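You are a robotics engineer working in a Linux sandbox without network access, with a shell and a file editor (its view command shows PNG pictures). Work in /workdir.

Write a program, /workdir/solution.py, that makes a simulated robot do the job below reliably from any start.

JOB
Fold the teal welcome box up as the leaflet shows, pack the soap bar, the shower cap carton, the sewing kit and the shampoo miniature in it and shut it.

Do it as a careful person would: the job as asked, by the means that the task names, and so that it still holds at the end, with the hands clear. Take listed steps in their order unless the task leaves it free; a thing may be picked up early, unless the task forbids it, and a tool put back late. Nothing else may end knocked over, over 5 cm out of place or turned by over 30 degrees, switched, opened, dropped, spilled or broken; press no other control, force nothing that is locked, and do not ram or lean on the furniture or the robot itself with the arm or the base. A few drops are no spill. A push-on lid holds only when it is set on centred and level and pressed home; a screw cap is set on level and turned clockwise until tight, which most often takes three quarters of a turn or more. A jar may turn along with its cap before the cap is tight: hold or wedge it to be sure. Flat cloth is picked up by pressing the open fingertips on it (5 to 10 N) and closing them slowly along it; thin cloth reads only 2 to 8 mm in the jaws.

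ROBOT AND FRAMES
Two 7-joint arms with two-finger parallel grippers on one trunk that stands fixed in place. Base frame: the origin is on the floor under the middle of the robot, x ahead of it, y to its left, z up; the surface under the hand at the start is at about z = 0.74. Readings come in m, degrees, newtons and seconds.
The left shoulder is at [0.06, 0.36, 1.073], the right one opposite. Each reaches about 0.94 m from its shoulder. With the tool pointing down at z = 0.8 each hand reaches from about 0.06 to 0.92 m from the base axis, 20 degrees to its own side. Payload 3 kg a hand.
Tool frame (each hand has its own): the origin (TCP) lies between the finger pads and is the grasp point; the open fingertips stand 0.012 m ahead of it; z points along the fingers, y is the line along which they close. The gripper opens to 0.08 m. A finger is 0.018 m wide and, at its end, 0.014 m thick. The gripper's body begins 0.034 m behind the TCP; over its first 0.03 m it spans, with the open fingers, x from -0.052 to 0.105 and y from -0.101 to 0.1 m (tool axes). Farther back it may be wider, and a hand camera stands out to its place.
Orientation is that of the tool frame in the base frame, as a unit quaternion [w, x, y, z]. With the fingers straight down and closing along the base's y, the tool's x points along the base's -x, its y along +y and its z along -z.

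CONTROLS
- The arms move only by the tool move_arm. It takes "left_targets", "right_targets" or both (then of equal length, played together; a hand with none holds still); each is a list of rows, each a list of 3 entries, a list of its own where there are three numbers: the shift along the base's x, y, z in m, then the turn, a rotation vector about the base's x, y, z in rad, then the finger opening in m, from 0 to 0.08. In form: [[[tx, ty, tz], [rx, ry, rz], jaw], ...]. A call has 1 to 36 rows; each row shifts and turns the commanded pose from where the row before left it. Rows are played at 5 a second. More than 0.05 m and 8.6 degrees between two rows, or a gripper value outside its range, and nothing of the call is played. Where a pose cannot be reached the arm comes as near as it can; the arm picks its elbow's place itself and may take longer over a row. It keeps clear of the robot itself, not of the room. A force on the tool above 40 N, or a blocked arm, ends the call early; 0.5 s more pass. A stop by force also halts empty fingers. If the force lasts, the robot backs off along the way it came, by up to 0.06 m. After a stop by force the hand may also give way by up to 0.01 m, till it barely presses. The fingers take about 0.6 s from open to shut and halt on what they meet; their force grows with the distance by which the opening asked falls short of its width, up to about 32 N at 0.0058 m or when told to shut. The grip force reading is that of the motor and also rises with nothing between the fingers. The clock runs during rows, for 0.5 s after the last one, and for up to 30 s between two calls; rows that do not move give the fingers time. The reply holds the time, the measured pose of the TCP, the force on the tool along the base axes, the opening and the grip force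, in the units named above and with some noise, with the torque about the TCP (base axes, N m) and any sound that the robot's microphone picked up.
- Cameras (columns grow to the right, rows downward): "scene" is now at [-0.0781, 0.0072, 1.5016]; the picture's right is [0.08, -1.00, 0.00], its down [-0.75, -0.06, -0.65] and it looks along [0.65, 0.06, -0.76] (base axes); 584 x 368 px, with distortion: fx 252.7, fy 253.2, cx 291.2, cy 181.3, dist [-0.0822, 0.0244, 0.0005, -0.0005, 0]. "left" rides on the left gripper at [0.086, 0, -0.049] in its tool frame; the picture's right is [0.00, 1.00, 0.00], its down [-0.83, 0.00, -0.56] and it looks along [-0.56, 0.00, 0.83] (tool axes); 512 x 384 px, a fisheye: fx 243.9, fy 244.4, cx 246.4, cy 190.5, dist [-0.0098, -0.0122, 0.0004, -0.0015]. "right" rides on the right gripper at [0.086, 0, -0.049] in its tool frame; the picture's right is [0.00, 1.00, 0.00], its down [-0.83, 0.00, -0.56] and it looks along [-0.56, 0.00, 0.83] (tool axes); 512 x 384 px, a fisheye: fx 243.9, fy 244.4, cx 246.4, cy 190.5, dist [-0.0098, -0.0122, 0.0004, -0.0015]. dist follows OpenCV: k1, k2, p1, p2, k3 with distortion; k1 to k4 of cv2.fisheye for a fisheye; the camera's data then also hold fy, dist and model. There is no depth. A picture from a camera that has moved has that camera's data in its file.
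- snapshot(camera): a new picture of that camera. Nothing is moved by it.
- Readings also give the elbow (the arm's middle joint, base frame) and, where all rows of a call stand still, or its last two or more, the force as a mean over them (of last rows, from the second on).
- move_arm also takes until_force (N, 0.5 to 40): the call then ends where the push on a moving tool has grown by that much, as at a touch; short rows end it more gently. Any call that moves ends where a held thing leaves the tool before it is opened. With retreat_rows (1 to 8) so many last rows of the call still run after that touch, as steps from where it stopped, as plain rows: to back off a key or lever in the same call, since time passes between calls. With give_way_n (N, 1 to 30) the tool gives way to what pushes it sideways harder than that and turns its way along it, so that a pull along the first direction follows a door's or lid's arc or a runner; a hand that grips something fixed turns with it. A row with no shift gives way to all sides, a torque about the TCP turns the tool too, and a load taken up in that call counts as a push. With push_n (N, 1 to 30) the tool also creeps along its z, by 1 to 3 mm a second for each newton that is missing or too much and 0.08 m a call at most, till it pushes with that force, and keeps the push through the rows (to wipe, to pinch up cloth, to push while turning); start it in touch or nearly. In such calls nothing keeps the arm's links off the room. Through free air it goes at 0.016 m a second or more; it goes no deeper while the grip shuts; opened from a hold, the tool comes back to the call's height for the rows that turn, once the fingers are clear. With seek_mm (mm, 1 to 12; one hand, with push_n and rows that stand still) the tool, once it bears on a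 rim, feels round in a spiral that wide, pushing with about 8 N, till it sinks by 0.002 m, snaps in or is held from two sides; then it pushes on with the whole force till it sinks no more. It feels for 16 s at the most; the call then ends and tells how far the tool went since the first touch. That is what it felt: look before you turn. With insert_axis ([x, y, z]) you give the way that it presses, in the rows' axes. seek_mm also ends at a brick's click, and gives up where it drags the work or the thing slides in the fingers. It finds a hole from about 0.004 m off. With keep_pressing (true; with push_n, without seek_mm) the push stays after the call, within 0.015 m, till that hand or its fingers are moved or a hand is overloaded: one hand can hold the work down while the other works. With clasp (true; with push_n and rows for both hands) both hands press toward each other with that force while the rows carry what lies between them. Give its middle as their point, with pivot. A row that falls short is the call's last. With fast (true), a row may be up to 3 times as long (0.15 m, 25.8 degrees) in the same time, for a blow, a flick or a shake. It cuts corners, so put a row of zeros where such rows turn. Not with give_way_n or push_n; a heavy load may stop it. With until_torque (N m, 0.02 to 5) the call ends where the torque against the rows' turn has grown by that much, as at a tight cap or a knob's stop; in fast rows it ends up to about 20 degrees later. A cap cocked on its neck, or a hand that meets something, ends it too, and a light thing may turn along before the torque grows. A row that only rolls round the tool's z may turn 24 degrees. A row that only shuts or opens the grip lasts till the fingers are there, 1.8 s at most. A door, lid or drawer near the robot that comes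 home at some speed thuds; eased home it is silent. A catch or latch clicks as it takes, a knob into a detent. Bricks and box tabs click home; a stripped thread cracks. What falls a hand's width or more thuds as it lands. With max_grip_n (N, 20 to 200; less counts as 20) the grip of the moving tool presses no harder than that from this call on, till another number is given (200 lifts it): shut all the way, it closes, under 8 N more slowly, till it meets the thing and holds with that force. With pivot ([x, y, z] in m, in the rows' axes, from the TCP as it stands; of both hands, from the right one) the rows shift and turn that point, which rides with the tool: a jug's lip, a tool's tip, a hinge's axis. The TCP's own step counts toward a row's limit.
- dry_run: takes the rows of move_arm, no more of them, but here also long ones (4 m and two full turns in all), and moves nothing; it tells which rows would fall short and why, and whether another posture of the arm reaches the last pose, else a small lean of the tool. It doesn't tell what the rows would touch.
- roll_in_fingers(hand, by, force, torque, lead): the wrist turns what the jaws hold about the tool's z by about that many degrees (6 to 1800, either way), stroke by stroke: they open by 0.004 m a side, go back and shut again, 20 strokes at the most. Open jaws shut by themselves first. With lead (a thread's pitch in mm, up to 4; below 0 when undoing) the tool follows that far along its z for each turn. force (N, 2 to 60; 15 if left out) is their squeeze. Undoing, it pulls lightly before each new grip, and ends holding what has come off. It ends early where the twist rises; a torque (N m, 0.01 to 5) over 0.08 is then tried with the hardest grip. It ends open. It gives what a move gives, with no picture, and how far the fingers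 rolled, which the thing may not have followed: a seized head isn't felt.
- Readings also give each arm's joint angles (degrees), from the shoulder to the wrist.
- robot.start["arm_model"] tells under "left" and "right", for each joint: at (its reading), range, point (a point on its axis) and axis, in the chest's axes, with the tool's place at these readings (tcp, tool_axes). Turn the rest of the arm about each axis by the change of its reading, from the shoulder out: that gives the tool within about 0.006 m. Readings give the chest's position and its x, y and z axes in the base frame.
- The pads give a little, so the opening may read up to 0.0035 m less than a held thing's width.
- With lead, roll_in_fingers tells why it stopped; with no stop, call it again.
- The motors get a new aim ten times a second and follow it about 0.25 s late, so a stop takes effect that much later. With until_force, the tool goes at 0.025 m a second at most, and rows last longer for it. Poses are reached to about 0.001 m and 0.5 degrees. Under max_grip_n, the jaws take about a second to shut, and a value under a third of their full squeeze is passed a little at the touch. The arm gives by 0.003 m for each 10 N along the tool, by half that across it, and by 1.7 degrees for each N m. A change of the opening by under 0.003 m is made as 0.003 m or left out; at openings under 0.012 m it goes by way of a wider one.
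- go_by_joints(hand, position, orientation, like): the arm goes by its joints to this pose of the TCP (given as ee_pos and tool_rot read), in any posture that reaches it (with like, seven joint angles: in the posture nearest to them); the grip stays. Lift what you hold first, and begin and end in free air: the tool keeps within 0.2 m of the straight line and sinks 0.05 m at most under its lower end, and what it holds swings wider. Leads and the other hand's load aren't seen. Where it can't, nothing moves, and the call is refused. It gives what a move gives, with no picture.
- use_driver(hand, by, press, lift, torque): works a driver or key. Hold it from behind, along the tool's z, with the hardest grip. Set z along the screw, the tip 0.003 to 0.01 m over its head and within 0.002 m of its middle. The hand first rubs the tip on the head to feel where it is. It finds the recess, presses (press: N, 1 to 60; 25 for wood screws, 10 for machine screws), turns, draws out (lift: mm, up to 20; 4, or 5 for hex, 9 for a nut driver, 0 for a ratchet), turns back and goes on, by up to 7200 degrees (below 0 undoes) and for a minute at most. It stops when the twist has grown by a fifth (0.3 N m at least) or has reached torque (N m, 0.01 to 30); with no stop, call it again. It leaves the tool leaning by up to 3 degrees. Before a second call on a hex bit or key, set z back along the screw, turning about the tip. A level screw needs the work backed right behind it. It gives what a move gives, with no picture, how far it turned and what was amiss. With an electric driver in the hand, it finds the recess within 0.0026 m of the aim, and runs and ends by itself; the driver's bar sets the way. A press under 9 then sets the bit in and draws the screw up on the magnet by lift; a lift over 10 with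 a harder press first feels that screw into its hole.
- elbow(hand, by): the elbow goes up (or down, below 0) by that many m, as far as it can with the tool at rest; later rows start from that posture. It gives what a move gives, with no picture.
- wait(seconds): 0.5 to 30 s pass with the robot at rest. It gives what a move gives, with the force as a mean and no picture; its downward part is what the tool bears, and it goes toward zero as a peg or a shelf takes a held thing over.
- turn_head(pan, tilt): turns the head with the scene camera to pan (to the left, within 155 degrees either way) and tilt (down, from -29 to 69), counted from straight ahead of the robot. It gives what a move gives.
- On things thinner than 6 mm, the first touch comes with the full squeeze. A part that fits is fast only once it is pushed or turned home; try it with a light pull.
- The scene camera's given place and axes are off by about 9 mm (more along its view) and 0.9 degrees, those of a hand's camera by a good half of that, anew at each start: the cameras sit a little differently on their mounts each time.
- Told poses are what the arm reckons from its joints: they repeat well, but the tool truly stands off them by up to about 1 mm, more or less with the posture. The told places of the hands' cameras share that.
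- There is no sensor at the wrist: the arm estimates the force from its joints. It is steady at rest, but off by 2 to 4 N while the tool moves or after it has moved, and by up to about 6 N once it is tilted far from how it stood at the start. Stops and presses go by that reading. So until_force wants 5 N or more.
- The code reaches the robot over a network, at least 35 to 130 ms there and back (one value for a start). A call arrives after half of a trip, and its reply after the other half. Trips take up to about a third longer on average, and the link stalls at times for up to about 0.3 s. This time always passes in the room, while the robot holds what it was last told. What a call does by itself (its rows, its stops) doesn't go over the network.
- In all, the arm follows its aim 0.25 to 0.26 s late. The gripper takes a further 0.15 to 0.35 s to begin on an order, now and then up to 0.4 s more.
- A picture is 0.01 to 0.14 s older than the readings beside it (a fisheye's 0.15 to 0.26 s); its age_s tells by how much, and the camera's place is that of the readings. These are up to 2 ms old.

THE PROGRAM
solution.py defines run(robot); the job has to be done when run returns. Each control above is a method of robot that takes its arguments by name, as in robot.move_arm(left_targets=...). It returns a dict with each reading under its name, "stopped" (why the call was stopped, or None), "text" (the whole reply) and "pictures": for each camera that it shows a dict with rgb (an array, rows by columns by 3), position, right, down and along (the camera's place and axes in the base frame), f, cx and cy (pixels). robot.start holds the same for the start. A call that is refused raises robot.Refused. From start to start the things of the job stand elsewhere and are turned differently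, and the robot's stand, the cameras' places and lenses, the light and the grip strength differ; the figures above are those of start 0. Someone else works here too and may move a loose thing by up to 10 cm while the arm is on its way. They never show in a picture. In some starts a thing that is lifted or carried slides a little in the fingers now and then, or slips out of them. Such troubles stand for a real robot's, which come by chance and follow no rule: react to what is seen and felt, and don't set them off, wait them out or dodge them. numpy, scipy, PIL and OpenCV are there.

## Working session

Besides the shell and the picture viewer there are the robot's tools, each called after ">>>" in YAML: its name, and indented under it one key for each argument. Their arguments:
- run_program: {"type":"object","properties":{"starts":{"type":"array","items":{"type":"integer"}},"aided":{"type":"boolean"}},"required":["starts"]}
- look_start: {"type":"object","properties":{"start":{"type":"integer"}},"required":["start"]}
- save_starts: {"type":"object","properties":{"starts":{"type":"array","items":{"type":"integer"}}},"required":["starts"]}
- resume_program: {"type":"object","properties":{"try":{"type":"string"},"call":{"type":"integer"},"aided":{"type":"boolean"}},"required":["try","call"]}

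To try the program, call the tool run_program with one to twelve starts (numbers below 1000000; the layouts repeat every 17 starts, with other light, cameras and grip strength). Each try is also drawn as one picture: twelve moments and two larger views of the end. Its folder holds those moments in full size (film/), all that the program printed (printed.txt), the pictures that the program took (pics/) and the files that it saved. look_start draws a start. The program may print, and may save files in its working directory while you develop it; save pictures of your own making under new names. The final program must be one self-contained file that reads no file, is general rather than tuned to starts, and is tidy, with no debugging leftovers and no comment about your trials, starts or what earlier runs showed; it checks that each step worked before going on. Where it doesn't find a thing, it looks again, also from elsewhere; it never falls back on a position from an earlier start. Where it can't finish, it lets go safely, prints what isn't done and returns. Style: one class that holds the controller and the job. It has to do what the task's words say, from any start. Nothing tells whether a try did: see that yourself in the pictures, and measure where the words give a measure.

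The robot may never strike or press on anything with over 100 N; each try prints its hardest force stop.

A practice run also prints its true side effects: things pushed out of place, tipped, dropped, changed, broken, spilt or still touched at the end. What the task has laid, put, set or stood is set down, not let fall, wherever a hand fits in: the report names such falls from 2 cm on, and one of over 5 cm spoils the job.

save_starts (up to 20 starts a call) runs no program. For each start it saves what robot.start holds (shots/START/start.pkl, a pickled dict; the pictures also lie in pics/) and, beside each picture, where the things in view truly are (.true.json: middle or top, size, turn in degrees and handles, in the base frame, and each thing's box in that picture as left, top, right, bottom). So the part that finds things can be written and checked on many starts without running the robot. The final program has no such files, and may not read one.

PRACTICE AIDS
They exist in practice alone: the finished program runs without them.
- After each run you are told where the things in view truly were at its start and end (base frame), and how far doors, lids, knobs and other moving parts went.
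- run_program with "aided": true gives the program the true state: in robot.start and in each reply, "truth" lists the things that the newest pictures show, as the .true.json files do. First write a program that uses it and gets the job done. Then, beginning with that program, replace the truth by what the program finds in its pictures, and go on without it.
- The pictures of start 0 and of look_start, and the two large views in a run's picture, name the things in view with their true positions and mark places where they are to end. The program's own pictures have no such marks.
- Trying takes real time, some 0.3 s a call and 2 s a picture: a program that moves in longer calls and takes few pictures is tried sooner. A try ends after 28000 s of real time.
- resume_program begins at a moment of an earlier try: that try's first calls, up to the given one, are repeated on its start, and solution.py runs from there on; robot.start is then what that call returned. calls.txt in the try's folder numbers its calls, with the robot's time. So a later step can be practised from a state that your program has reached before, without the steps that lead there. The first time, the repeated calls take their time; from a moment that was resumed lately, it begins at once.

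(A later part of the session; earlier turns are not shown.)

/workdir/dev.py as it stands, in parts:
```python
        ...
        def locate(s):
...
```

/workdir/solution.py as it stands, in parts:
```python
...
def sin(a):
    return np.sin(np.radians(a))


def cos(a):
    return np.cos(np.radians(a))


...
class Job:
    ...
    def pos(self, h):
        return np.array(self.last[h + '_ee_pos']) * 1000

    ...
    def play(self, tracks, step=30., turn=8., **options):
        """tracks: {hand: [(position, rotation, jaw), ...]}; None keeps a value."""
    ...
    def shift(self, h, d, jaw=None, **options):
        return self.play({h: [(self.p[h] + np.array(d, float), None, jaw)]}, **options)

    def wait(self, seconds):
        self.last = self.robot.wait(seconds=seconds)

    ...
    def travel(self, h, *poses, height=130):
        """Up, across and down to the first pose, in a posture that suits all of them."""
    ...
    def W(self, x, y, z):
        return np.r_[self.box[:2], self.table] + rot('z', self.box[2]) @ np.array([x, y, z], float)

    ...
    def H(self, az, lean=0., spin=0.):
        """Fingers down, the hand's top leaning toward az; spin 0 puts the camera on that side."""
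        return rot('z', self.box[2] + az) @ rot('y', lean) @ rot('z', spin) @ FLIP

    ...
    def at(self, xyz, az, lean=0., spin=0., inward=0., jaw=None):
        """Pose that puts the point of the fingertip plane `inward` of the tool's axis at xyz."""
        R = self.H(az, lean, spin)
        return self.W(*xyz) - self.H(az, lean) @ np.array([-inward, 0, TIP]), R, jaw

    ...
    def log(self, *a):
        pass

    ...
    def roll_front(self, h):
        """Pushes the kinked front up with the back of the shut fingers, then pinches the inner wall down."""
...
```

```bash
cd /workdir; cat log.txt; ls runs | tail -5; ls runs/061_start9 runs/061_start9/pics | head -50; cat lib.py; cat tile.py
```

```text
#359 locate | 539,-190,741,-160,0 RS=88 lfe=90 rfe=94 lbe=83 rbe=83 FW=91 WT=78 IW=10 ?
   ! #366 stopped in row 4 (left hand): the held thing left the tool; the commanded pose is now the measured one
#369 150 L [  0.3 -49.9  21.6] F[-0.2  0.7  4.7] w24.2 g3 | 538,-190,741,-160,0 LS=92 RS=92 rfe=90 FW=89 WT=98 IW=48 ?
   ! #370 stopped in row 4 (left hand): the held thing left the tool; the commanded pose is now the measured one
#373 w 20 L [  0.  -50.4  20. ] F[-0.   2.9  4.2] w19.8 g5 | 539,-191,741,-160,0 IW=56 ?lfe
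#376 w 16 L [ -0.7 -51.8  20. ] F[-0.   2.   4.8] w18.6 g11 | 539,-191,741,-161,0 IW=59 ?lfe
#379 w 13 L [ -0.2 -53.   20. ] F[-0.4  1.6  3.7] w17.7 g18 | 539,-190,741,-160,0 WT=95 IW=64 ?lfe
#382 w 9 L [ -0.4 -55.1  20.2] F[-1.   2.   5.6] w15.8 g31 | 538,-189,741,-161,0 WT=88 IW=75 ?lfe
#385 w 6 L [ -0.5 -55.3  20.2] F[-1.   1.1  6.2] w15.5 g31 | 538,-189,741,-161,0 IW=76 ?lfe
#388 w 0 L [ -0.8 -54.8  20.4] F[0.2 1.  5.1] w15.5 g31 | 539,-189,741,-161,0  ?lfe
#391 held L [ -0.8 -54.8  20.3] F[0.1 1.2 4.7] w15.5 g31 | 539,-189,741,-161,0 WT=86 ?lfe
#394 open L [ -0.7 -54.7  20.7] F[0.1 2.1 0.7] w20.8 g3 | 538,-187,742,-161,0 FW=87 WT=82 IW=72 ?lfe
#397 open L [ -0.8 -54.8  20.6] F[0.2 1.8 0.5] w20.8 g3 | 538,-187,742,-161,0  ?lfe
end #397 654.5
057_start9
058_start9
059_start9
060_start9
061_start9
runs/061_start9:
calls.txt
film
film.png
pics
printed.txt
solution.py

runs/061_start9/pics:
408_right.json
408_right.png
409_scene.json
409_scene.png
418_scene.json
418_scene.png
419_right.json
419_right.png
422_scene.json
422_scene.png
423_right.json
423_right.png
425_scene.json
425_scene.png
426_right.json
426_right.png
428_scene.json
428_scene.png
429_right.json
429_right.png
431_scene.json
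431_scene.png
432_right.json
432_right.png
434_scene.json
434_scene.png
435_right.json
435_right.png
437_scene.json
437_scene.png
438_right.json
438_right.png
440_scene.json
440_scene.png
441_right.json
441_right.png
443_scene.json
443_scene.png
444_right.json
444_right.png
446_scene.json
import numpy as np, cv2, os, pickle
from scipy.spatial.transform import Rotation as Rot
np.set_printoptions(precision=4, suppress=True, linewidth=160)
def q2R(q): return Rot.from_quat([q[1],q[2],q[3],q[0]]).as_matrix()
def R2q(R):
    q=Rot.from_matrix(R).as_quat(); return [q[3],q[0],q[1],q[2]]
def rx(a): return Rot.from_euler('x',a,degrees=True).as_matrix()
def ry(a): return Rot.from_euler('y',a,degrees=True).as_matrix()
def rz(a): return Rot.from_euler('z',a,degrees=True).as_matrix()
DOWN=np.diag([-1.,1,-1])
class C:
    def __init__(s,robot):
        s.r=robot; s.last=robot.start; s.sync()
        s.jaw={h:min(0.08,max(0,s.last[h+'_grip_width'])) for h in('left','right')}
    def sync(s):
        s.p={h:np.array(s.last[h+'_ee_pos']) for h in('left','right')}
        s.R={h:q2R(s.last[h+'_tool_rot']) for h in('left','right')}
    def go(s,h,p=None,R=None,jaw=None,step=0.03,ang=7,**kw):
        p=s.p[h] if p is None else np.array(p,float); R=s.R[h] if R is None else R
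        jaw=s.jaw[h] if jaw is None else jaw
        d=p-s.p[h]; w=Rot.from_matrix(R@s.R[h].T).as_rotvec()
        n=int(max(1,np.ceil(np.linalg.norm(d)/step),np.ceil(np.degrees(np.linalg.norm(w))/ang)))
        rows=[[list(d/n),list(w/n),jaw]]*n
        for i in range(0,n,36):
            s.last=s.r.move_arm(**{h+'_targets':rows[i:i+36]},**kw)
            if s.last['stopped']: break
        s.jaw[h]=jaw; s.p[h]=p; s.R[h]=R
        if s.last['stopped']: s.sync()
        return s.last
def project(pic,P):
    P=np.asarray(P,float)-np.asarray(pic['position'])
    x=P@np.asarray(pic['right']); y=P@np.asarray(pic['down']); z=P@np.asarray(pic['along'])
    k=pic['dist']
    if pic['model']=='fisheye':
        r=np.hypot(x,y)+1e-12; t=np.arctan2(r,z); t2=t*t
        td=t*(1+t2*(k[0]+t2*(k[1]+t2*(k[2]+t2*k[3])))); u=x/r*td; v=y/r*td
    else:
        a=x/z; b=y/z; r2=a*a+b*b; g=1+r2*(k[0]+r2*(k[1]+r2*k[4]))
        u=a*g+2*k[2]*a*b+k[3]*(r2+2*a*a); v=b*g+k[2]*(r2+2*b*b)+2*k[3]*a*b
    return np.stack([pic['f']*u+pic['cx'],pic['fy']*v+pic['cy']],-1)
def loadpic(path):
    import json
    d=json.load(open(path.replace('.png','.json'))); d['rgb']=cv2.imread(path)[:,:,::-1].copy(); return d
def ortho(pic,c,yaw,xr,yr,res=0.0005,z=0.743):
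    X,Y=np.meshgrid(np.arange(xr[0],xr[1],res),np.arange(yr[1],yr[0],-res))
    P=np.stack([X,Y,0*X],-1)@rz(yaw).T+np.array([c[0],c[1],z])
    uv=project(pic,P).astype(np.float32)
    return cv2.remap(pic['rgb'],uv[...,0],uv[...,1],cv2.INTER_CUBIC)
def show(r,h,tag=''):
    print(tag,f"t={r['time_s']:.1f}",h[0],'p',np.array(r[h+'_ee_pos']),'F',r[h+'_ft_force'],'w',r[h+'_grip_width'],r[h+'_grasp_force'],(r['stopped'] or '')[:75], [l for l in r['text'].split('\n') if 'sound' in l or 'hear' in l] or '')
def truth(robot,cam='scene',tag=''):
    r=robot.snapshot(camera=cam); T={t['name'].replace('teal welcome box','').strip():t for t in r['truth']}
    b=T.get('')
    print(tag,'TRUTH',(b['centre'],b['yaw'],b['tilt']) if b else None,{''.join(w[0] for w in n.split())+('' if n not in('lid',) else 'id'):t['now'] for n,t in T.items() if 'now' in t and abs(t['now'])>0.25})
    return T
FL=np.diag([1.,-1,-1])
def path(c,tr,step=0.03,ang=7,**kw):
    """tr: {hand:[(p,R,jaw),...]} equal lengths, absolute poses"""
    hs=list(tr); n=len(tr[hs[0]]); rows={h:[] for h in hs}
    cur={h:(c.p[h].copy(),c.R[h],c.jaw[h]) for h in hs}
    for i in range(n):
        seg={}; m=1
        for h in hs:
            p,R,j=(list(tr[h][i])+[None,None])[:3]; p0,R0,j0=cur[h]
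            p=p0 if p is None else np.array(p,float); R=R0 if R is None else R; j=j0 if j is None else j
            d=p-p0; w=Rot.from_matrix(R@R0.T).as_rotvec(); seg[h]=(d,w,j); cur[h]=(p,R,j)
            m=int(max(m,np.ceil(np.linalg.norm(d)/step-1e-6),np.ceil(np.degrees(np.linalg.norm(w))/ang-1e-6)))
        for h in hs: d,w,j=seg[h]; rows[h]+=[[list(d/m),list(w/m),j]]*m
    for i in range(0,len(rows[hs[0]]),36):
        c.last=c.r.move_arm(**{h+'_targets':rows[h][i:i+36] for h in hs},**kw)
        for l in c.last['text'].split('\n'):
            if 'reach' in l or 'short' in l or 'sound' in l or 'clear' in l: print('   !',l[:200])
        if c.last['stopped']: break
    for h in hs:
        c.p[h],c.R[h],c.jaw[h]=cur[h]
        if c.last['stopped']: c.p[h]=np.array(c.last[h+'_ee_pos']); c.R[h]=q2R(c.last[h+'_tool_rot']); print('   STOP',c.last['stopped'][:80])
    return c.last
class Box:
    def __init__(s,x,y,yaw): s.o=np.array([x,y,0.74]); s.B=rz(yaw)
    def W(s,x,y,z): return s.o+s.B@np.array([x,y,z])/1000
    def H(s,az,lean=0,roll=0): return s.B@rz(az)@ry(lean)@rx(roll)@FL
    def at(s,xyz,R,pt=(0,0,11.7),jaw=None): return (s.W(*xyz)-R@np.array(pt)/1000,R,jaw)
import builtins
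def logto(name='/workdir/log.txt'):
    f=open(name,'w'); p=builtins.print
    def pr(*a,**k): p(*a,**k,file=f); f.flush()
    builtins.print=pr
def boxof(T):
    t=T['']; return Box(t['centre'][0],t['centre'][1],t['yaw'])
import sys,cv2,numpy as np
# tile.py out cols scale x0,y0,x1,y1 files...
out,cols,sc,box=sys.argv[1],int(sys.argv[2]),float(sys.argv[3]),sys.argv[4]
ims=[]
for f in sys.argv[5:]:
    im=cv2.imread(f)
    if box!='-': x0,y0,x1,y1=map(int,box.split(',')); im=im[y0:y1,x0:x1]
    im=cv2.resize(im,None,fx=sc,fy=sc,interpolation=cv2.INTER_CUBIC); cv2.putText(im,f.split('/')[-1][:-4],(3,14),0,0.45,(0,255,255),1); ims.append(im)
H=max(i.shape[0] for i in ims);W=max(i.shape[1] for i in ims)
ims=[cv2.copyMakeBorder(i,0,H-i.shape[0],0,W-i.shape[1],0) for i in ims]
while len(ims)%cols: ims.append(ims[0]*0)
cv2.imwrite(out,np.vstack([np.hstack(ims[i:i+cols]) for i in range(0,len(ims),cols)]))
```

View /workdir/start0/pics/000_scene.png

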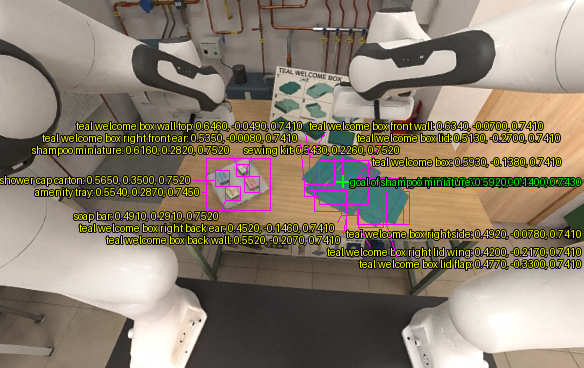

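```bash
cd /workdir; cat > exp.py <<'EOF'
j.n0=358; j.locate()
h='left'
j.watch=('FW','WT','IW'); j.cams=('scene',)
back,pad,pose,face=j.roll_front(h)
u=lambda a:np.array([cos(a),sin(a)])
def pt(top,b,s,a=91): return [0,1.5]+41*u(a)+6.9*u(a+top)+s*u(a+b)+1.5*u(a+b-90)
def go(track,**k):
    for _ in range(3):
        if j.play({h:track},step=2,**k) or 'left the tool' not in j.last['text']: return
for b,s,lean,d,c in [(86,21,2,0,14),(92,23,10,0,14),(105,25,10,1,7),(120,28,8,1,4),(135,31,4,1,3),(142,36,0,1,3)]:
    q=pt(90,b,s); w=(c-q[0])/cos(lean)
    go([pose(q-[0,d+k],lean,w/2,w) for k in (-0.6,-0.4,-0.2,0)],max_grip_n=20)
    if b==120: j.shift('right',j.H(90,45)@[0,0,-70])
j.log('142',h)
go([pose([-w+2,5.5],0,w/2,w)]); j.log('down',h)
for w,lean,z in [(26,0,5.5),(22,0,5.5),(18,0,5.5),(14,0,5.5),(10,0,5.5),(0,0,5.5)]:
    go([pose([-max(w,10)+1.5,z+k],lean,max(w,10)/2,w) for k in (-0.6,-0.4,-0.2,0,0.1,0)],max_grip_n=200); j.log('w %d'%w,h)
j.wait(3); j.log('held',h)
for lean in (4,-4,4,-4,0):
    go([pose([-4,6],lean,0,0)]); j.log('lean %d'%lean,h)
for w in (7,10,13,17,22):
    go([pose([-4,6+k],0,0,w) for k in (0,0.1,0,0.1)]); j.log('open %d'%w,h)
j.wait(3); j.log('open',h)
EOF
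python fake.py
```

```text
#412 open L [ -0.  -55.2   6.1] F[ 0.  0. 25.] w22.0 g10 | 510,-190,741,170,0  ?
end #412 0.0
```

>>> resume_program:
  try: "058_start9"
  call: 358
  aided: true

```text
start 9: the program ran to its end; ended at 669 s after 49 calls; force stops 0; side effects: none; picture: runs/062_start9/film.png
truly, at the start (base frame, m): teal welcome box middle [0.556, -0.142, 0.741], turned -161.0 degrees; soap bar middle [0.689, 0.364, 0.752], turned -16.0 degrees; teal welcome box inside top [0.556, -0.143, 0.743], turned -161.0 degrees; shower cap carton middle [0.778, 0.333, 0.752], turned -25.0 degrees; sewing kit middle [0.662, 0.285, 0.752], turned -23.0 degrees; shampoo miniature middle [0.748, 0.254, 0.752], turned -14.0 degrees; teal welcome box back wall middle [0.582, -0.217, 0.741], turned to -0.0 degrees (shut 90.0, open 0.0); teal welcome box left side middle [0.666, -0.103, 0.741], turned to 0.0 degrees (shut 90.0, open 0.0); teal welcome box front wall middle [0.53, -0.066, 0.741], turned to -0.0 degrees (shut 90.0, open 0.0); teal welcome box left back ear middle [0.692, -0.178, 0.741], turned to 0.0 degrees (shut 90.0, open 0.0); teal welcome box lid middle [0.606, -0.287, 0.741], turned to -0.0 degrees (shut 90.0, open 0.0); teal welcome box right side middle [0.445, -0.18, 0.741], turned to 0.0 degrees (shut 90.0, open 0.0); teal welcome box right back ear middle [0.471, -0.255, 0.741], turned to 0.0 degrees (shut 90.0, open 0.0); teal welcome box wall top middle [0.522, -0.044, 0.741], turned to 0.0 degrees (shut 90.0, open 0.0); teal welcome box left lid wing middle [0.708, -0.255, 0.741], turned to 0.0 degrees (shut 90.0, open 0.0); teal welcome box left front ear middle [0.64, -0.026, 0.741], turned to -0.0 degrees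 (shut 90.0, open 0.0)
truly, at the end (base frame, m): teal welcome box middle [0.54, -0.191, 0.742], turned -160.0 degrees; soap bar middle [0.689, 0.364, 0.752], turned -16.0 degrees; teal welcome box inside top [0.54, -0.192, 0.743], turned -160.0 degrees; shower cap carton middle [0.778, 0.333, 0.752], turned -25.0 degrees; sewing kit middle [0.662, 0.285, 0.752], turned -23.0 degrees; shampoo miniature middle [0.748, 0.254, 0.752], turned -14.0 degrees; teal welcome box front wall middle [0.519, -0.135, 0.762], turned to 89.4 degrees (shut 90.0, open 0.0); teal welcome box inner wall middle [0.522, -0.142, 0.765], turned to 105.2 degrees (shut 90.0, open 0.0); teal welcome box wall top middle [0.52, -0.138, 0.784], turned to 70.8 degrees (shut 90.0, open 0.0); teal welcome box lid middle [0.593, -0.336, 0.742], turned to 0.1 degrees (shut 90.0, open 0.0); teal welcome box right front ear middle [0.454, -0.162, 0.761], turned to 89.5 degrees (shut 90.0, open 0.0); teal welcome box back wall middle [0.567, -0.266, 0.742], turned to -0.0 degrees (shut 90.0, open 0.0); teal welcome box lid flap middle [0.617, -0.402, 0.742], turned to 0.0 degrees (shut 90.0, open 0.0); teal welcome box right back ear middle [0.491, -0.271, 0.761], turned to 82.8 degrees (shut 90.0, open 0.0); teal welcome box left side middle [0.63, -0.158, 0.762], turned to 91.4 degrees (shut 90.0, open 0.0); teal welcome box right side middle [0.45, -0.224, 0.762], turned to 91.3 degrees (shut 90.0, open 0.0)
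truly, parts that move: teal welcome box back wall turns from 90 (shut) to 0 (open) degrees: -0 at the start, -0.5 to 1.7 on the way, -0 at the end; teal welcome box left side turns from 90 (shut) to 0 (open) degrees: 0 at the start, 0 to 91.6 on the way, 91.4 at the end; teal welcome box front wall turns from 90 (shut) to 0 (open) degrees: -0 at the start, -0 to 90.7 on the way, 89.4 at the end; teal welcome box left back ear turns from 90 (shut) to 0 (open) degrees: 0 at the start, 0 to 82.9 on the way, 82.7 at the end; teal welcome box lid turns from 90 (shut) to 0 (open) degrees: -0 at the start, -0.2 to 0.5 on the way, 0.1 at the end; teal welcome box right side turns from 90 (shut) to 0 (open) degrees: 0 at the start, 0 to 91.6 on the way, 91.3 at the end; teal welcome box right back ear turns from 90 (shut) to 0 (open) degrees: 0 at the start, 0 to 83 on the way, 82.8 at the end; teal welcome box wall top turns from 90 (shut) to 0 (open) degrees: 0 at the start, 0 to 97.7 on the way, 70.8 at the end
```

```bash
cd /workdir; cat log.txt
```

```text
#359 locate | 539,-190,741,-160,0 RS=88 lfe=90 rfe=94 lbe=83 rbe=83 FW=91 WT=78 IW=10 ?
   ! #365 stopped in row 5 (left hand): the held thing left the tool; the commanded pose is now the measured one
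#368 142 L [ -1.3 -45.6  15.8] F[-1.8 -0.5  5.9] w33.2 g2 | 539,-190,741,-160,0 LS=92 RS=92 lfe=90 rfe=91 FW=88 WT=92 IW=48 ?
#370 down L [ -0.7 -44.8   6. ] F[-2.   0.6  1.8] w33.2 g3 | 539,-191,742,-160,0 rfe=90 WT=97 IW=46 ?
#372 w 26 L [ -0.5 -48.2   6. ] F[-0.9  1.4  0.4] w25.1 g5 | 539,-191,744,-160,1 IW=59 ?
#374 w 22 L [ -0.6 -50.2   5.4] F[-0.7  1.9  1.2] w23.6 g8 | 539,-189,743,-160,1 WT=95 IW=63 BW=1 ?
#376 w 18 L [ -0.2 -52.2   5.7] F[-0.9  1.1  1.2] w19.8 g8 | 539,-189,743,-160,1 WT=84 IW=81 ?
   ! #377 stopped in row 7 (left hand): the held thing left the tool; the commanded pose is now the measured one
#379 w 14 L [ -0.3 -53.4   5.2] F[-0.4  1.3  0.6] w14.6 g2 | 539,-191,742,-160,1 FW=89 WT=73 IW=99 ?
#381 w 10 L [ -0.2 -55.5   5.2] F[-0.3  1.2  0.5] w11.2 g5 | 539,-190,742,-160,1 WT=71 IW=106 ?
#383 w 0 L [ -0.1 -55.6   4.8] F[-0.6  1.4  0.8] w9.3 g31 | 539,-191,742,-160,0 FW=90 IW=109 BW=0 ?
#385 held L [ -0.1 -55.6   4.8] F[-0.5  1.5  0.8] w9.3 g31 | 539,-191,742,-160,0  ?
#387 lean 4 L [  0.  -55.2   6. ] F[-1.5  1.5  0.9] w9.3 g31 | 539,-191,747,-160,4  ?
#389 lean -4 L [ -0.7 -55.1   7.1] F[0.6 1.2 3.3] w9.3 g31 | 540,-191,743,-160,2 WT=73 IW=107 BW=2 ?
#391 lean 4 L [ -1.  -55.4   5.6] F[-1.5  1.4 -0.4] w9.3 g31 | 540,-191,747,-160,4 WT=72 IW=109 BW=-0 ?
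#393 lean -4 L [ -0.6 -54.3   6.9] F[-0.5  0.7  3.4] w9.3 g31 | 540,-192,743,-160,1 WT=72 BW=2 ?
#395 lean 0 L [ -0.3 -55.3   5.4] F[-1.3  0.9  0. ] w9.3 g31 | 540,-192,744,-160,0 WT=71 BW=-0 ?
#397 open 7 L [ -0.4 -54.8   5.4] F[-1.   1.1  0.4] w9.3 g10 | 540,-192,743,-160,0  ?
#399 open 10 L [ -0.3 -54.6   6. ] F[-0.4  1.3  0.2] w9.3 g12 | 540,-192,742,-160,0  ?
#401 open 13 L [ -0.3 -54.6   5.9] F[-0.3  1.4  0.2] w13.3 g0 | 540,-191,742,-160,0 IW=105 ?
#403 open 17 L [ -0.3 -54.6   5.9] F[-0.4  1.4  0.3] w17.4 g0 | 540,-191,742,-160,0  ?
#405 open 22 L [ -0.3 -54.6   5.9] F[-0.3  1.4  0.3] w22.3 g0 | 540,-191,742,-160,0  ?
#407 open L [ -0.3 -54.6   5.9] F[-0.4  1.3  0.3] w22.3 g0 | 540,-191,742,-160,0  ?
end #407 668.9
```

```bash
cd /workdir; cat > exp.py <<'EOF'
j.n0=407; j.locate()
h='left'
j.watch=('FW','WT','IW'); j.cams=('scene',)
back,pad,pose,face=j.roll_front(h)
j.play({h:[pose([-3.4,12],0,0,22)]},step=2)
j.play({h:[(None,None,0)]},max_grip_n=20); j.log('shut',h)
for z in (10,8,6,4):
    j.play({h:[pose([-3.4,z],0,0,0)]},step=1); j.log('z %d'%z,h)
j.play({h:[(j.pos(h),None,None)]}); 
j.play({h:[(None,None,22)]}); j.log('open',h)
j.wait(3); j.log('open',h)
EOF
python fake.py
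```

```text
#431 open L [ -0.  -55.8   4. ] F[ 0.  0. 25.] w22.0 g10 | 510,-190,741,170,0  ?
end #431 0.0
```

>>> resume_program:
  try: "062_start9"
  call: 407
  aided: true

```text
start 9: the program ran to its end; ended at 683 s after 17 calls; force stops 0; side effects: none; picture: runs/063_start9/film.png
truly, at the start (base frame, m): teal welcome box middle [0.556, -0.142, 0.741], turned -161.0 degrees; soap bar middle [0.689, 0.364, 0.752], turned -16.0 degrees; teal welcome box inside top [0.556, -0.143, 0.743], turned -161.0 degrees; shower cap carton middle [0.778, 0.333, 0.752], turned -25.0 degrees; sewing kit middle [0.662, 0.285, 0.752], turned -23.0 degrees; shampoo miniature middle [0.748, 0.254, 0.752], turned -14.0 degrees; teal welcome box back wall middle [0.582, -0.217, 0.741], turned to -0.0 degrees (shut 90.0, open 0.0); teal welcome box left side middle [0.666, -0.103, 0.741], turned to 0.0 degrees (shut 90.0, open 0.0); teal welcome box front wall middle [0.53, -0.066, 0.741], turned to -0.0 degrees (shut 90.0, open 0.0); teal welcome box left back ear middle [0.692, -0.178, 0.741], turned to 0.0 degrees (shut 90.0, open 0.0); teal welcome box lid middle [0.606, -0.287, 0.741], turned to -0.0 degrees (shut 90.0, open 0.0); teal welcome box right side middle [0.445, -0.18, 0.741], turned to 0.0 degrees (shut 90.0, open 0.0); teal welcome box right back ear middle [0.471, -0.255, 0.741], turned to 0.0 degrees (shut 90.0, open 0.0); teal welcome box wall top middle [0.522, -0.044, 0.741], turned to 0.0 degrees (shut 90.0, open 0.0); teal welcome box left lid wing middle [0.708, -0.255, 0.741], turned to 0.0 degrees (shut 90.0, open 0.0); teal welcome box left front ear middle [0.64, -0.026, 0.741], turned to -0.0 degrees (shut 90.0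, open 0.0)
truly, at the end (base frame, m): teal welcome box middle [0.54, -0.19, 0.742], turned -160.0 degrees; soap bar middle [0.689, 0.364, 0.752], turned -16.0 degrees; teal welcome box inside top [0.541, -0.192, 0.743], turned -160.0 degrees; shower cap carton middle [0.778, 0.333, 0.752], turned -25.0 degrees; sewing kit middle [0.662, 0.285, 0.752], turned -23.0 degrees; shampoo miniature middle [0.748, 0.254, 0.752], turned -14.0 degrees; teal welcome box inner wall middle [0.522, -0.141, 0.765], turned to 107.9 degrees (shut 90.0, open 0.0); teal welcome box front wall middle [0.52, -0.134, 0.762], turned to 89.6 degrees (shut 90.0, open 0.0); teal welcome box wall top middle [0.521, -0.137, 0.784], turned to 70.1 degrees (shut 90.0, open 0.0); teal welcome box lid middle [0.593, -0.335, 0.742], turned to 0.1 degrees (shut 90.0, open 0.0); teal welcome box right front ear middle [0.455, -0.162, 0.761], turned to 89.6 degrees (shut 90.0, open 0.0); teal welcome box back wall middle [0.567, -0.265, 0.742], turned to -0.1 degrees (shut 90.0, open 0.0); teal welcome box lid flap middle [0.617, -0.401, 0.742], turned to 0.0 degrees (shut 90.0, open 0.0); teal welcome box right side middle [0.45, -0.223, 0.762], turned to 91.3 degrees (shut 90.0, open 0.0); teal welcome box right back ear middle [0.492, -0.27, 0.761], turned to 82.7 degrees (shut 90.0, open 0.0); teal welcome box left side middle [0.63, -0.157, 0.762], turned to 91.4 degrees (shut 90.0, open 0.0)
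truly, parts that move: teal welcome box back wall turns from 90 (shut) to 0 (open) degrees: -0 at the start, -0.5 to 1.7 on the way, -0.1 at the end; teal welcome box left side turns from 90 (shut) to 0 (open) degrees: 0 at the start, 0 to 91.6 on the way, 91.4 at the end; teal welcome box front wall turns from 90 (shut) to 0 (open) degrees: -0 at the start, -0 to 90.7 on the way, 89.6 at the end; teal welcome box left back ear turns from 90 (shut) to 0 (open) degrees: 0 at the start, 0 to 82.9 on the way, 82.7 at the end; teal welcome box lid turns from 90 (shut) to 0 (open) degrees: -0 at the start, -0.2 to 0.5 on the way, 0.1 at the end; teal welcome box right side turns from 90 (shut) to 0 (open) degrees: 0 at the start, 0 to 91.6 on the way, 91.3 at the end; teal welcome box right back ear turns from 90 (shut) to 0 (open) degrees: 0 at the start, 0 to 83 on the way, 82.7 at the end; teal welcome box wall top turns from 90 (shut) to 0 (open) degrees: 0 at the start, 0 to 97.7 on the way, 70.1 at the end
```

```bash
cd /workdir; cat log.txt
```

```text
#408 locate | 540,-191,742,-160,0 LS=91 lfe=90 rfe=90 rbe=83 FW=89 WT=71 IW=105 ?
#411 shut L [  0.6 -56.3  12.4] F[-1.4  0.3  1.7] w9.3 g20 | 540,-191,742,-160,0 RS=91 IW=109 ?
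#413 z 10 L [  0.6 -56.1  12.4] F[-0.8 -0.9  5. ] w9.3 g20 | 540,-191,742,-160,0  ?
#415 z 8 L [  0.2 -55.7  12.4] F[-0.2 -1.   8.1] w9.3 g20 | 540,-191,742,-160,0  ?
#417 z 6 L [  0.2 -55.6  12.4] F[ 0.6 -2.7 12.1] w9.3 g21 | 540,-191,742,-160,0  ?
#419 z 4 L [  0.1 -55.5  12.4] F[ 1.4 -4.7 16. ] w9.3 g20 | 540,-191,742,-160,0  ?
#422 open L [  0.  -56.5  12.2] F[-1.4  0.8  0.9] w22.3 g0 | 540,-190,742,-160,0 IW=108 ?
#424 open L [ -0.1 -56.4  12.3] F[-1.4  0.8  0.7] w22.3 g0 | 540,-190,742,-160,0  ?
end #424 682.9
```

```bash
cd /workdir; cat > exp.py <<'EOF'
j.n0=407; j.locate()
h='left'
j.watch=('FW','WT','IW'); j.cams=('scene',)
back,pad,pose,face=j.roll_front(h)
j.play({h:[pose([-3.4,12],0,0,22)]},step=2)
j.play({h:[(None,None,0)]},max_grip_n=200); j.log('shut',h)
j.play({h:[(None,None,22)]}); j.log('open',h)
j.play({h:[pose([-3.4,55],0,0,22)]},step=10)
j.play({h:[(None,None,0)]})
for z in (46,43,40,37,34,31):
    j.play({h:[pose([-3.4,z],0,0,0)]},step=1); j.log('z %d'%z,h)
j.shift(h,[0,0,100]); j.log('off',h)
j.shift(h,j.W(0,-80,0)-j.W(0,0,0))
j.travel('right',j.at((45,-10,25),90,0,0,0,80))
j.robot.snapshot(camera='right')
EOF
python fake.py
```

```text
#436 off L [ -0.  -55.8 131. ] F[ 0.  0. 25.] w0.0 g10 | 510,-190,741,170,0  ?
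end #441 0.0
```

>>> resume_program:
  try: "062_start9"
  call: 407
  aided: true

```text
start 9: the program ran to its end; ended at 690 s after 25 calls; force stops 0; side effects: welcome box front is still touched; welcome box inner is still touched; picture: runs/064_start9/film.png
truly, at the start (base frame, m): teal welcome box middle [0.556, -0.142, 0.741], turned -161.0 degrees; soap bar middle [0.689, 0.364, 0.752], turned -16.0 degrees; teal welcome box inside top [0.556, -0.143, 0.743], turned -161.0 degrees; shower cap carton middle [0.778, 0.333, 0.752], turned -25.0 degrees; sewing kit middle [0.662, 0.285, 0.752], turned -23.0 degrees; shampoo miniature middle [0.748, 0.254, 0.752], turned -14.0 degrees; teal welcome box back wall middle [0.582, -0.217, 0.741], turned to -0.0 degrees (shut 90.0, open 0.0); teal welcome box left side middle [0.666, -0.103, 0.741], turned to 0.0 degrees (shut 90.0, open 0.0); teal welcome box front wall middle [0.53, -0.066, 0.741], turned to -0.0 degrees (shut 90.0, open 0.0); teal welcome box left back ear middle [0.692, -0.178, 0.741], turned to 0.0 degrees (shut 90.0, open 0.0); teal welcome box lid middle [0.606, -0.287, 0.741], turned to -0.0 degrees (shut 90.0, open 0.0); teal welcome box right side middle [0.445, -0.18, 0.741], turned to 0.0 degrees (shut 90.0, open 0.0); teal welcome box right back ear middle [0.471, -0.255, 0.741], turned to 0.0 degrees (shut 90.0, open 0.0); teal welcome box wall top middle [0.522, -0.044, 0.741], turned to 0.0 degrees (shut 90.0, open 0.0); teal welcome box left lid wing middle [0.708, -0.255, 0.741], turned to 0.0 degrees (shut 90.0, open 0.0); teal welcome box left front ear middle [0.64, -0.026, 0.741], turned to -0.0 degrees (shut 90.0, open 0.0)
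truly, at the end (base frame, m): teal welcome box middle [0.512, -0.115, 0.858], turned -160.0 degrees; soap bar middle [0.689, 0.364, 0.752], turned -16.0 degrees; teal welcome box inside top [0.513, -0.117, 0.859], turned -160.0 degrees; shower cap carton middle [0.778, 0.333, 0.752], turned -25.0 degrees; sewing kit middle [0.662, 0.285, 0.752], turned -23.0 degrees; shampoo miniature middle [0.748, 0.254, 0.752], turned -14.0 degrees; teal welcome box inner wall middle [0.494, -0.066, 0.881], turned to 101.6 degrees (shut 90.0, open 0.0); teal welcome box front wall middle [0.492, -0.06, 0.879], turned to 89.6 degrees (shut 90.0, open 0.0); teal welcome box wall top middle [0.494, -0.063, 0.9], turned to 78.8 degrees (shut 90.0, open 0.0); teal welcome box lid flap middle [0.588, -0.324, 0.829], turned to -0.1 degrees (shut 90.0, open 0.0); teal welcome box lid middle [0.565, -0.259, 0.841], turned to -2.2 degrees (shut 90.0, open 0.0); teal welcome box right front ear middle [0.427, -0.087, 0.879], turned to 89.5 degrees (shut 90.0, open 0.0); teal welcome box right side middle [0.422, -0.148, 0.879], turned to 91.2 degrees (shut 90.0, open 0.0); teal welcome box left side middle [0.603, -0.082, 0.878], turned to 91.3 degrees (shut 90.0, open 0.0); teal welcome box right lid wing middle [0.465, -0.298, 0.842], turned to 0.1 degrees (shut 90.0, open 0.0); teal welcome box left lid wing middle [0.666, -0.224, 0.841], turned to 0.4 degrees (shut 90.0, open 0.0)
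truly, parts that move: teal welcome box back wall turns from 90 (shut) to 0 (open) degrees: -0 at the start, -19 to 0.8 on the way, -19 at the end; teal welcome box left side turns from 90 (shut) to 0 (open) degrees: 0 at the start, 0 to 91.4 on the way, 91.3 at the end; teal welcome box front wall turns from 90 (shut) to 0 (open) degrees: -0 at the start, -0 to 90 on the way, 89.6 at the end; teal welcome box left back ear turns from 90 (shut) to 0 (open) degrees: 0 at the start, 0 to 82.6 on the way, 82.6 at the end; teal welcome box lid turns from 90 (shut) to 0 (open) degrees: -0 at the start, -8.2 to 0.7 on the way, -2.2 at the end; teal welcome box right side turns from 90 (shut) to 0 (open) degrees: 0 at the start, 0 to 91.3 on the way, 91.2 at the end; teal welcome box right back ear turns from 90 (shut) to 0 (open) degrees: 0 at the start, 0 to 82.8 on the way, 82.7 at the end; teal welcome box wall top turns from 90 (shut) to 0 (open) degrees: 0 at the start, 0 to 78.8 on the way, 78.8 at the end
```

```bash
cd /workdir; cat log.txt; ls runs/064_start9/pics | tail -4
```

```text
#408 locate | 540,-191,742,-160,0 LS=91 RS=91 rfe=90 lbe=83 rbe=83 FW=89 WT=71 IW=105 ?
#411 shut L [  0.5 -56.2  12.4] F[-1.2  0.8  0.8] w9.3 g31 | 540,-191,742,-160,0 IW=110 ?
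#413 open L [  0.6 -56.   12.7] F[-1.2  1.2  0.8] w22.0 g1 | 538,-186,742,-160,0 FW=88 IW=89 ?
#417 z 46 L [  0.4 -56.2  46.7] F[-0.8  1.9  1.1] w10.2 g31 | 539,-189,771,-160,3 FW=90 IW=106 ?
#419 z 43 L [  0.3 -56.   42.9] F[-0.2  1.   1.1] w10.2 g30 | 539,-189,768,-160,3  ?
#421 z 40 L [  0.3 -56.5  40.5] F[ 0.   1.2 -0.4] w10.2 g31 | 539,-189,765,-160,3  ?
#423 z 37 L [  0.3 -56.4  37.5] F[-0.1  0.5  0.1] w10.2 g31 | 539,-189,762,-160,3  ?
#425 z 34 L [  0.3 -56.   34.3] F[-1.1  1.8  0.3] w10.2 g31 | 539,-189,759,-160,2  ?
#427 z 31 L [  0.5 -56.1  31.6] F[-0.7  2.3  0.1] w10.2 g31 | 539,-189,757,-160,2  ?
#429 off L [  0.3 -57.4 130.7] F[-0.2  1.4 -5.6] w11.8 g31 | 538,-184,847,-160,12 WT=70 IW=110 BW=-19 LID=-2 FLAP=4 ?
Trouble(Refused('it found no way there; nothing moved')) [('<module>', 14), ('travel', 155)] 
end #432 689.9
480_scene.json
480_scene.png
482_scene.json
482_scene.png
```

```bash
cd /workdir; cat > exp.py <<'EOF'
j.n0=407; j.locate()
h='left'
j.watch=('FW','WT','IW'); j.cams=('scene',)
back,pad,pose,face=j.roll_front(h)
j.play({h:[(None,None,0)]},max_grip_n=20); j.log('shut',h)
j.play({h:[(None,None,30)]}); j.log('open',h)
j.play({h:[pose([-3.4,55],0,0,30)]},step=10)
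j.play({h:[(None,None,0)]})
for z in (46,43,40,37,34,31):
    j.play({h:[pose([-3.4,z],0,0,0)]},step=1); j.log('z %d'%z,h)
j.shift(h,[0,0,100]); j.log('off',h)
j.shift(h,[0,200,0])
j.travel('right',j.at((45,10,25),90,0,0,0,80))
j.robot.snapshot(camera='right')
EOF
python fake.py
```

```text
#429 off L [ -0.  -55.8 131. ] F[ 0.  0. 25.] w0.0 g10 | 510,-190,741,170,0  ?
end #434 0.0
```

>>> resume_program:
  try: "062_start9"
  call: 407
  aided: true

```text
start 9: the program ran to its end; ended at 695 s after 26 calls; force stops 1, the hardest at 41 N; side effects: welcome box right side is still touched; picture: runs/065_start9/film.png
truly, at the start (base frame, m): teal welcome box middle [0.556, -0.142, 0.741], turned -161.0 degrees; soap bar middle [0.689, 0.364, 0.752], turned -16.0 degrees; teal welcome box inside top [0.556, -0.143, 0.743], turned -161.0 degrees; shower cap carton middle [0.778, 0.333, 0.752], turned -25.0 degrees; sewing kit middle [0.662, 0.285, 0.752], turned -23.0 degrees; shampoo miniature middle [0.748, 0.254, 0.752], turned -14.0 degrees; teal welcome box back wall middle [0.582, -0.217, 0.741], turned to -0.0 degrees (shut 90.0, open 0.0); teal welcome box left side middle [0.666, -0.103, 0.741], turned to 0.0 degrees (shut 90.0, open 0.0); teal welcome box front wall middle [0.53, -0.066, 0.741], turned to -0.0 degrees (shut 90.0, open 0.0); teal welcome box left back ear middle [0.692, -0.178, 0.741], turned to 0.0 degrees (shut 90.0, open 0.0); teal welcome box lid middle [0.606, -0.287, 0.741], turned to -0.0 degrees (shut 90.0, open 0.0); teal welcome box right side middle [0.445, -0.18, 0.741], turned to 0.0 degrees (shut 90.0, open 0.0); teal welcome box right back ear middle [0.471, -0.255, 0.741], turned to 0.0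 degrees (shut 90.0, open 0.0); teal welcome box wall top middle [0.522, -0.044, 0.741], turned to 0.0 degrees (shut 90.0, open 0.0); teal welcome box left lid wing middle [0.708, -0.255, 0.741], turned to 0.0 degrees (shut 90.0, open 0.0); teal welcome box left front ear middle [0.64, -0.026, 0.741], turned to -0.0 degrees (shut 90.0, open 0.0)
truly, at the end (base frame, m): teal welcome box middle [0.54, -0.191, 0.742], turned -160.0 degrees; soap bar middle [0.689, 0.364, 0.752], turned -16.0 degrees; teal welcome box inside top [0.54, -0.192, 0.744], turned -160.0 degrees; shower cap carton middle [0.778, 0.333, 0.752], turned -25.0 degrees; sewing kit middle [0.662, 0.285, 0.752], turned -23.0 degrees; shampoo miniature middle [0.748, 0.254, 0.752], turned -14.0 degrees; teal welcome box right side middle [0.45, -0.223, 0.762], turned to 92.1 degrees (shut 90.0, open 0.0); teal welcome box right back ear middle [0.492, -0.271, 0.761], turned to 82.7 degrees (shut 90.0, open 0.0); teal welcome box right front ear middle [0.455, -0.162, 0.761], turned to 89.6 degrees (shut 90.0, open 0.0); teal welcome box wall top middle [0.52, -0.138, 0.784], turned to 70.4 degrees (shut 90.0, open 0.0); teal welcome box inner wall middle [0.522, -0.142, 0.765], turned to 106.7 degrees (shut 90.0, open 0.0); teal welcome box front wall middle [0.52, -0.135, 0.763], turned to 89.5 degrees (shut 90.0, open 0.0); teal welcome box back wall middle [0.567, -0.266, 0.742], turned to 0.1 degrees (shut 90.0, open 0.0); teal welcome box left back ear middle [0.628, -0.221, 0.762], turned to 82.6 degrees (shut 90.0, open 0.0); teal welcome box left side middle [0.63, -0.158, 0.763], turned to 91.4 degrees (shut 90.0, open 0.0); teal welcome box lid middle [0.593, -0.336, 0.742], turned to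 -0.0 degrees (shut 90.0, open 0.0)
truly, parts that move: teal welcome box back wall turns from 90 (shut) to 0 (open) degrees: -0 at the start, -0 to 0.1 on the way, 0.1 at the end; teal welcome box left side turns from 90 (shut) to 0 (open) degrees: 0 at the start, 0 to 91.4 on the way, 91.4 at the end; teal welcome box front wall turns from 90 (shut) to 0 (open) degrees: -0 at the start, -0 to 90.7 on the way, 89.5 at the end; teal welcome box left back ear turns from 90 (shut) to 0 (open) degrees: 0 at the start, 0 to 82.6 on the way, 82.6 at the end; teal welcome box lid turns from 90 (shut) to 0 (open) degrees: -0 at the start, -0 to 0.1 on the way, -0 at the end; teal welcome box right side turns from 90 (shut) to 0 (open) degrees: 0 at the start, 0 to 92.1 on the way, 92.1 at the end; teal welcome box right back ear turns from 90 (shut) to 0 (open) degrees: 0 at the start, 0 to 82.8 on the way, 82.7 at the end; teal welcome box wall top turns from 90 (shut) to 0 (open) degrees: 0 at the start, 0 to 70.8 on the way, 70.4 at the end
```

```bash
cd /workdir; cat log.txt; ls runs/065_start9/pics | tail -4
```

```text
#408 locate | 540,-191,742,-160,0 LS=91 RS=91 rfe=90 lbe=83 rbe=83 FW=89 WT=71 IW=105 ?
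#410 shut L [ -0.  -55.3   5.9] F[-0.5  1.2  0.7] w9.3 g20 | 540,-192,742,-160,0 IW=109 ?
#412 open L [ -0.  -55.3   5.8] F[-0.6  1.2  0.8] w30.4 g0 | 540,-191,742,-160,0 IW=108 ?
#416 z 46 L [  0.6 -56.   47.1] F[-0.4  1.1  0.4] w0.6 g0 | 540,-191,742,-160,0  ?
#418 z 43 L [  0.4 -55.8  45.9] F[-0.1 -0.1  4.3] w0.3 g0 | 540,-191,742,-160,0  ?
#420 z 40 L [  0.3 -55.4  45.7] F[ 1.3 -0.9  9.8] w0.3 g0 | 540,-191,741,-160,0  ?
#422 z 37 L [  0.3 -55.2  45.5] F[ 2.5 -3.8 15.5] w0.0 g0 | 540,-191,741,-160,0  ?
#424 z 34 L [ -0.1 -54.7  45.5] F[ 3.7 -6.5 21.2] w0.0 g0 | 540,-191,741,-160,0 FW=91 WT=69 ?
#426 z 31 L [ -0.  -54.6  45.5] F[ 5.1 -7.5 26.6] w0.0 g0 | 540,-191,741,-160,0  ?
#428 off L [  0.3 -56.7 130.8] F[-0.9  1.5  0.3] w0.6 g0 | 540,-191,742,-160,0 FW=90 WT=70 IW=107 ?
   ! #433 stopped in row 5 (right hand): the force on the tool passed its limit at 41 N (the readings are from after the stop); the commanded pose is now the measured one
Trouble('a hand was stopped on its way down') [('<module>', 13), ('travel', 165)] 
end #433 694.9
479_scene.json
479_scene.png
481_scene.json
481_scene.png
```

```bash
cd /workdir; cat > exp.py <<'EOF'
j.n0=407; j.locate()
h='left'
j.watch=('FW','WT','IW'); j.cams=('scene',)
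back,pad,pose,face=j.roll_front(h)
j.play({h:[(None,None,0)]},max_grip_n=20); j.log('shut',h)
j.play({h:[(None,None,30)]}); j.log('open',h)
j.shift(h,[0,0,100]); j.log('off',h)
j.shift(h,[0,200,0])
j.travel('right',j.at((25,-20,12),90,20,0,0,0))
j.wait(1)
j.robot.snapshot(camera='right')
j.play({'right':[j.at((25,-30,12),90,0,0,0,0)]})
j.wait(1)
j.robot.snapshot(camera='right')
j.play({'right':[j.at((20,-35,12),90,45,0,0,0)]})
j.wait(1)
j.robot.snapshot(camera='right')
EOF
python fake.py
```

```text
#414 off L [ 131.1 -517.5  424.4] F[ 0.  0. 25.] w30.0 g10 | 510,-190,741,170,0  ?
end #427 0.0
```

>>> resume_program:
  try: "062_start9"
  call: 407
  aided: true

```text
start 9: the program ran to its end; ended at 691 s after 20 calls; force stops 0; side effects: welcome box inner is still touched; welcome box back is still touched; picture: runs/066_start9/film.png
truly, at the start (base frame, m): teal welcome box middle [0.556, -0.142, 0.741], turned -161.0 degrees; soap bar middle [0.689, 0.364, 0.752], turned -16.0 degrees; teal welcome box inside top [0.556, -0.143, 0.743], turned -161.0 degrees; shower cap carton middle [0.778, 0.333, 0.752], turned -25.0 degrees; sewing kit middle [0.662, 0.285, 0.752], turned -23.0 degrees; shampoo miniature middle [0.748, 0.254, 0.752], turned -14.0 degrees; teal welcome box back wall middle [0.582, -0.217, 0.741], turned to -0.0 degrees (shut 90.0, open 0.0); teal welcome box left side middle [0.666, -0.103, 0.741], turned to 0.0 degrees (shut 90.0, open 0.0); teal welcome box front wall middle [0.53, -0.066, 0.741], turned to -0.0 degrees (shut 90.0, open 0.0); teal welcome box left back ear middle [0.692, -0.178, 0.741], turned to 0.0 degrees (shut 90.0, open 0.0); teal welcome box lid middle [0.606, -0.287, 0.741],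 turned to -0.0 degrees (shut 90.0, open 0.0); teal welcome box right side middle [0.445, -0.18, 0.741], turned to 0.0 degrees (shut 90.0, open 0.0); teal welcome box right back ear middle [0.471, -0.255, 0.741], turned to 0.0 degrees (shut 90.0, open 0.0); teal welcome box wall top middle [0.522, -0.044, 0.741], turned to 0.0 degrees (shut 90.0, open 0.0); teal welcome box left lid wing middle [0.708, -0.255, 0.741], turned to 0.0 degrees (shut 90.0, open 0.0); teal welcome box left front ear middle [0.64, -0.026, 0.741], turned to -0.0 degrees (shut 90.0, open 0.0)
truly, at the end (base frame, m): teal welcome box middle [0.541, -0.191, 0.741], turned -160.0 degrees; soap bar middle [0.689, 0.364, 0.752], turned -16.0 degrees; teal welcome box inside top [0.541, -0.193, 0.743], turned -160.0 degrees; shower cap carton middle [0.778, 0.333, 0.752], turned -25.0 degrees; sewing kit middle [0.662, 0.285, 0.752], turned -23.0 degrees; shampoo miniature middle [0.748, 0.254, 0.752], turned -14.0 degrees; teal welcome box inner wall middle [0.523, -0.143, 0.765], turned to 107.5 degrees (shut 90.0, open 0.0); teal welcome box front wall middle [0.521, -0.136, 0.762], turned to 89.6 degrees (shut 90.0, open 0.0); teal welcome box wall top middle [0.522, -0.139, 0.784], turned to 70.2 degrees (shut 90.0, open 0.0); teal welcome box right front ear middle [0.456, -0.163, 0.761], turned to 89.6 degrees (shut 90.0, open 0.0); teal welcome box right side middle [0.451, -0.224, 0.762], turned to 92.1 degrees (shut 90.0, open 0.0); teal welcome box left front ear middle [0.588, -0.115, 0.761], turned to 89.6 degrees (shut 90.0, open 0.0); teal welcome box right back ear middle [0.493, -0.271, 0.761], turned to 82.7 degrees (shut 90.0, open 0.0); teal welcome box back wall middle [0.568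, -0.266, 0.741], turned to 0.0 degrees (shut 90.0, open 0.0); teal welcome box left side middle [0.631, -0.159, 0.762], turned to 91.4 degrees (shut 90.0, open 0.0); teal welcome box left back ear middle [0.629, -0.222, 0.761], turned to 82.6 degrees (shut 90.0, open 0.0)
truly, parts that move: teal welcome box back wall turns from 90 (shut) to 0 (open) degrees: -0 at the start, -0 to -0 on the way, 0 at the end; teal welcome box left side turns from 90 (shut) to 0 (open) degrees: 0 at the start, 0 to 91.4 on the way, 91.4 at the end; teal welcome box front wall turns from 90 (shut) to 0 (open) degrees: -0 at the start, -0 to 90 on the way, 89.6 at the end; teal welcome box left back ear turns from 90 (shut) to 0 (open) degrees: 0 at the start, 0 to 82.6 on the way, 82.6 at the end; teal welcome box lid turns from 90 (shut) to 0 (open) degrees: -0 at the start, -0 to 0.1 on the way, 0 at the end; teal welcome box right side turns from 90 (shut) to 0 (open) degrees: 0 at the start, 0 to 92.1 on the way, 92.1 at the end; teal welcome box right back ear turns from 90 (shut) to 0 (open) degrees: 0 at the start, 0 to 82.8 on the way, 82.7 at the end; teal welcome box wall top turns from 90 (shut) to 0 (open) degrees: 0 at the start, 0 to 70.8 on the way, 70.2 at the end
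```

```bash
cd /workdir; cat log.txt; ls runs/066_start9/pics | tail -8
```

```text
#408 locate | 540,-191,742,-160,0 LS=91 RS=91 rfe=90 lbe=83 rbe=83 FW=89 WT=71 IW=105 ?
#410 shut L [ -0.  -55.3   5.9] F[-0.6  1.2  0.8] w9.3 g20 | 540,-192,742,-160,0 IW=109 ?
#412 open L [ -0.  -55.3   5.8] F[-0.6  1.2  0.8] w30.4 g0 | 540,-191,742,-160,0 IW=108 ?
#414 off L [ -0.4 -55.9 105.9] F[-1.7 -0.1 -0.4] w30.4 g0 | 540,-191,742,-160,0  ?
end #427 690.8
467_scene.json
467_scene.png
474_right.json
474_right.png
477_right.json
477_right.png
480_right.json
480_right.png
```

```bash
cd /workdir; python tile.py /tmp/t.png 2 1.6 - runs/066_start9/pics/474_right.png runs/066_start9/pics/477_right.png runs/066_start9/pics/480_right.png
```

```text
(no output)
```

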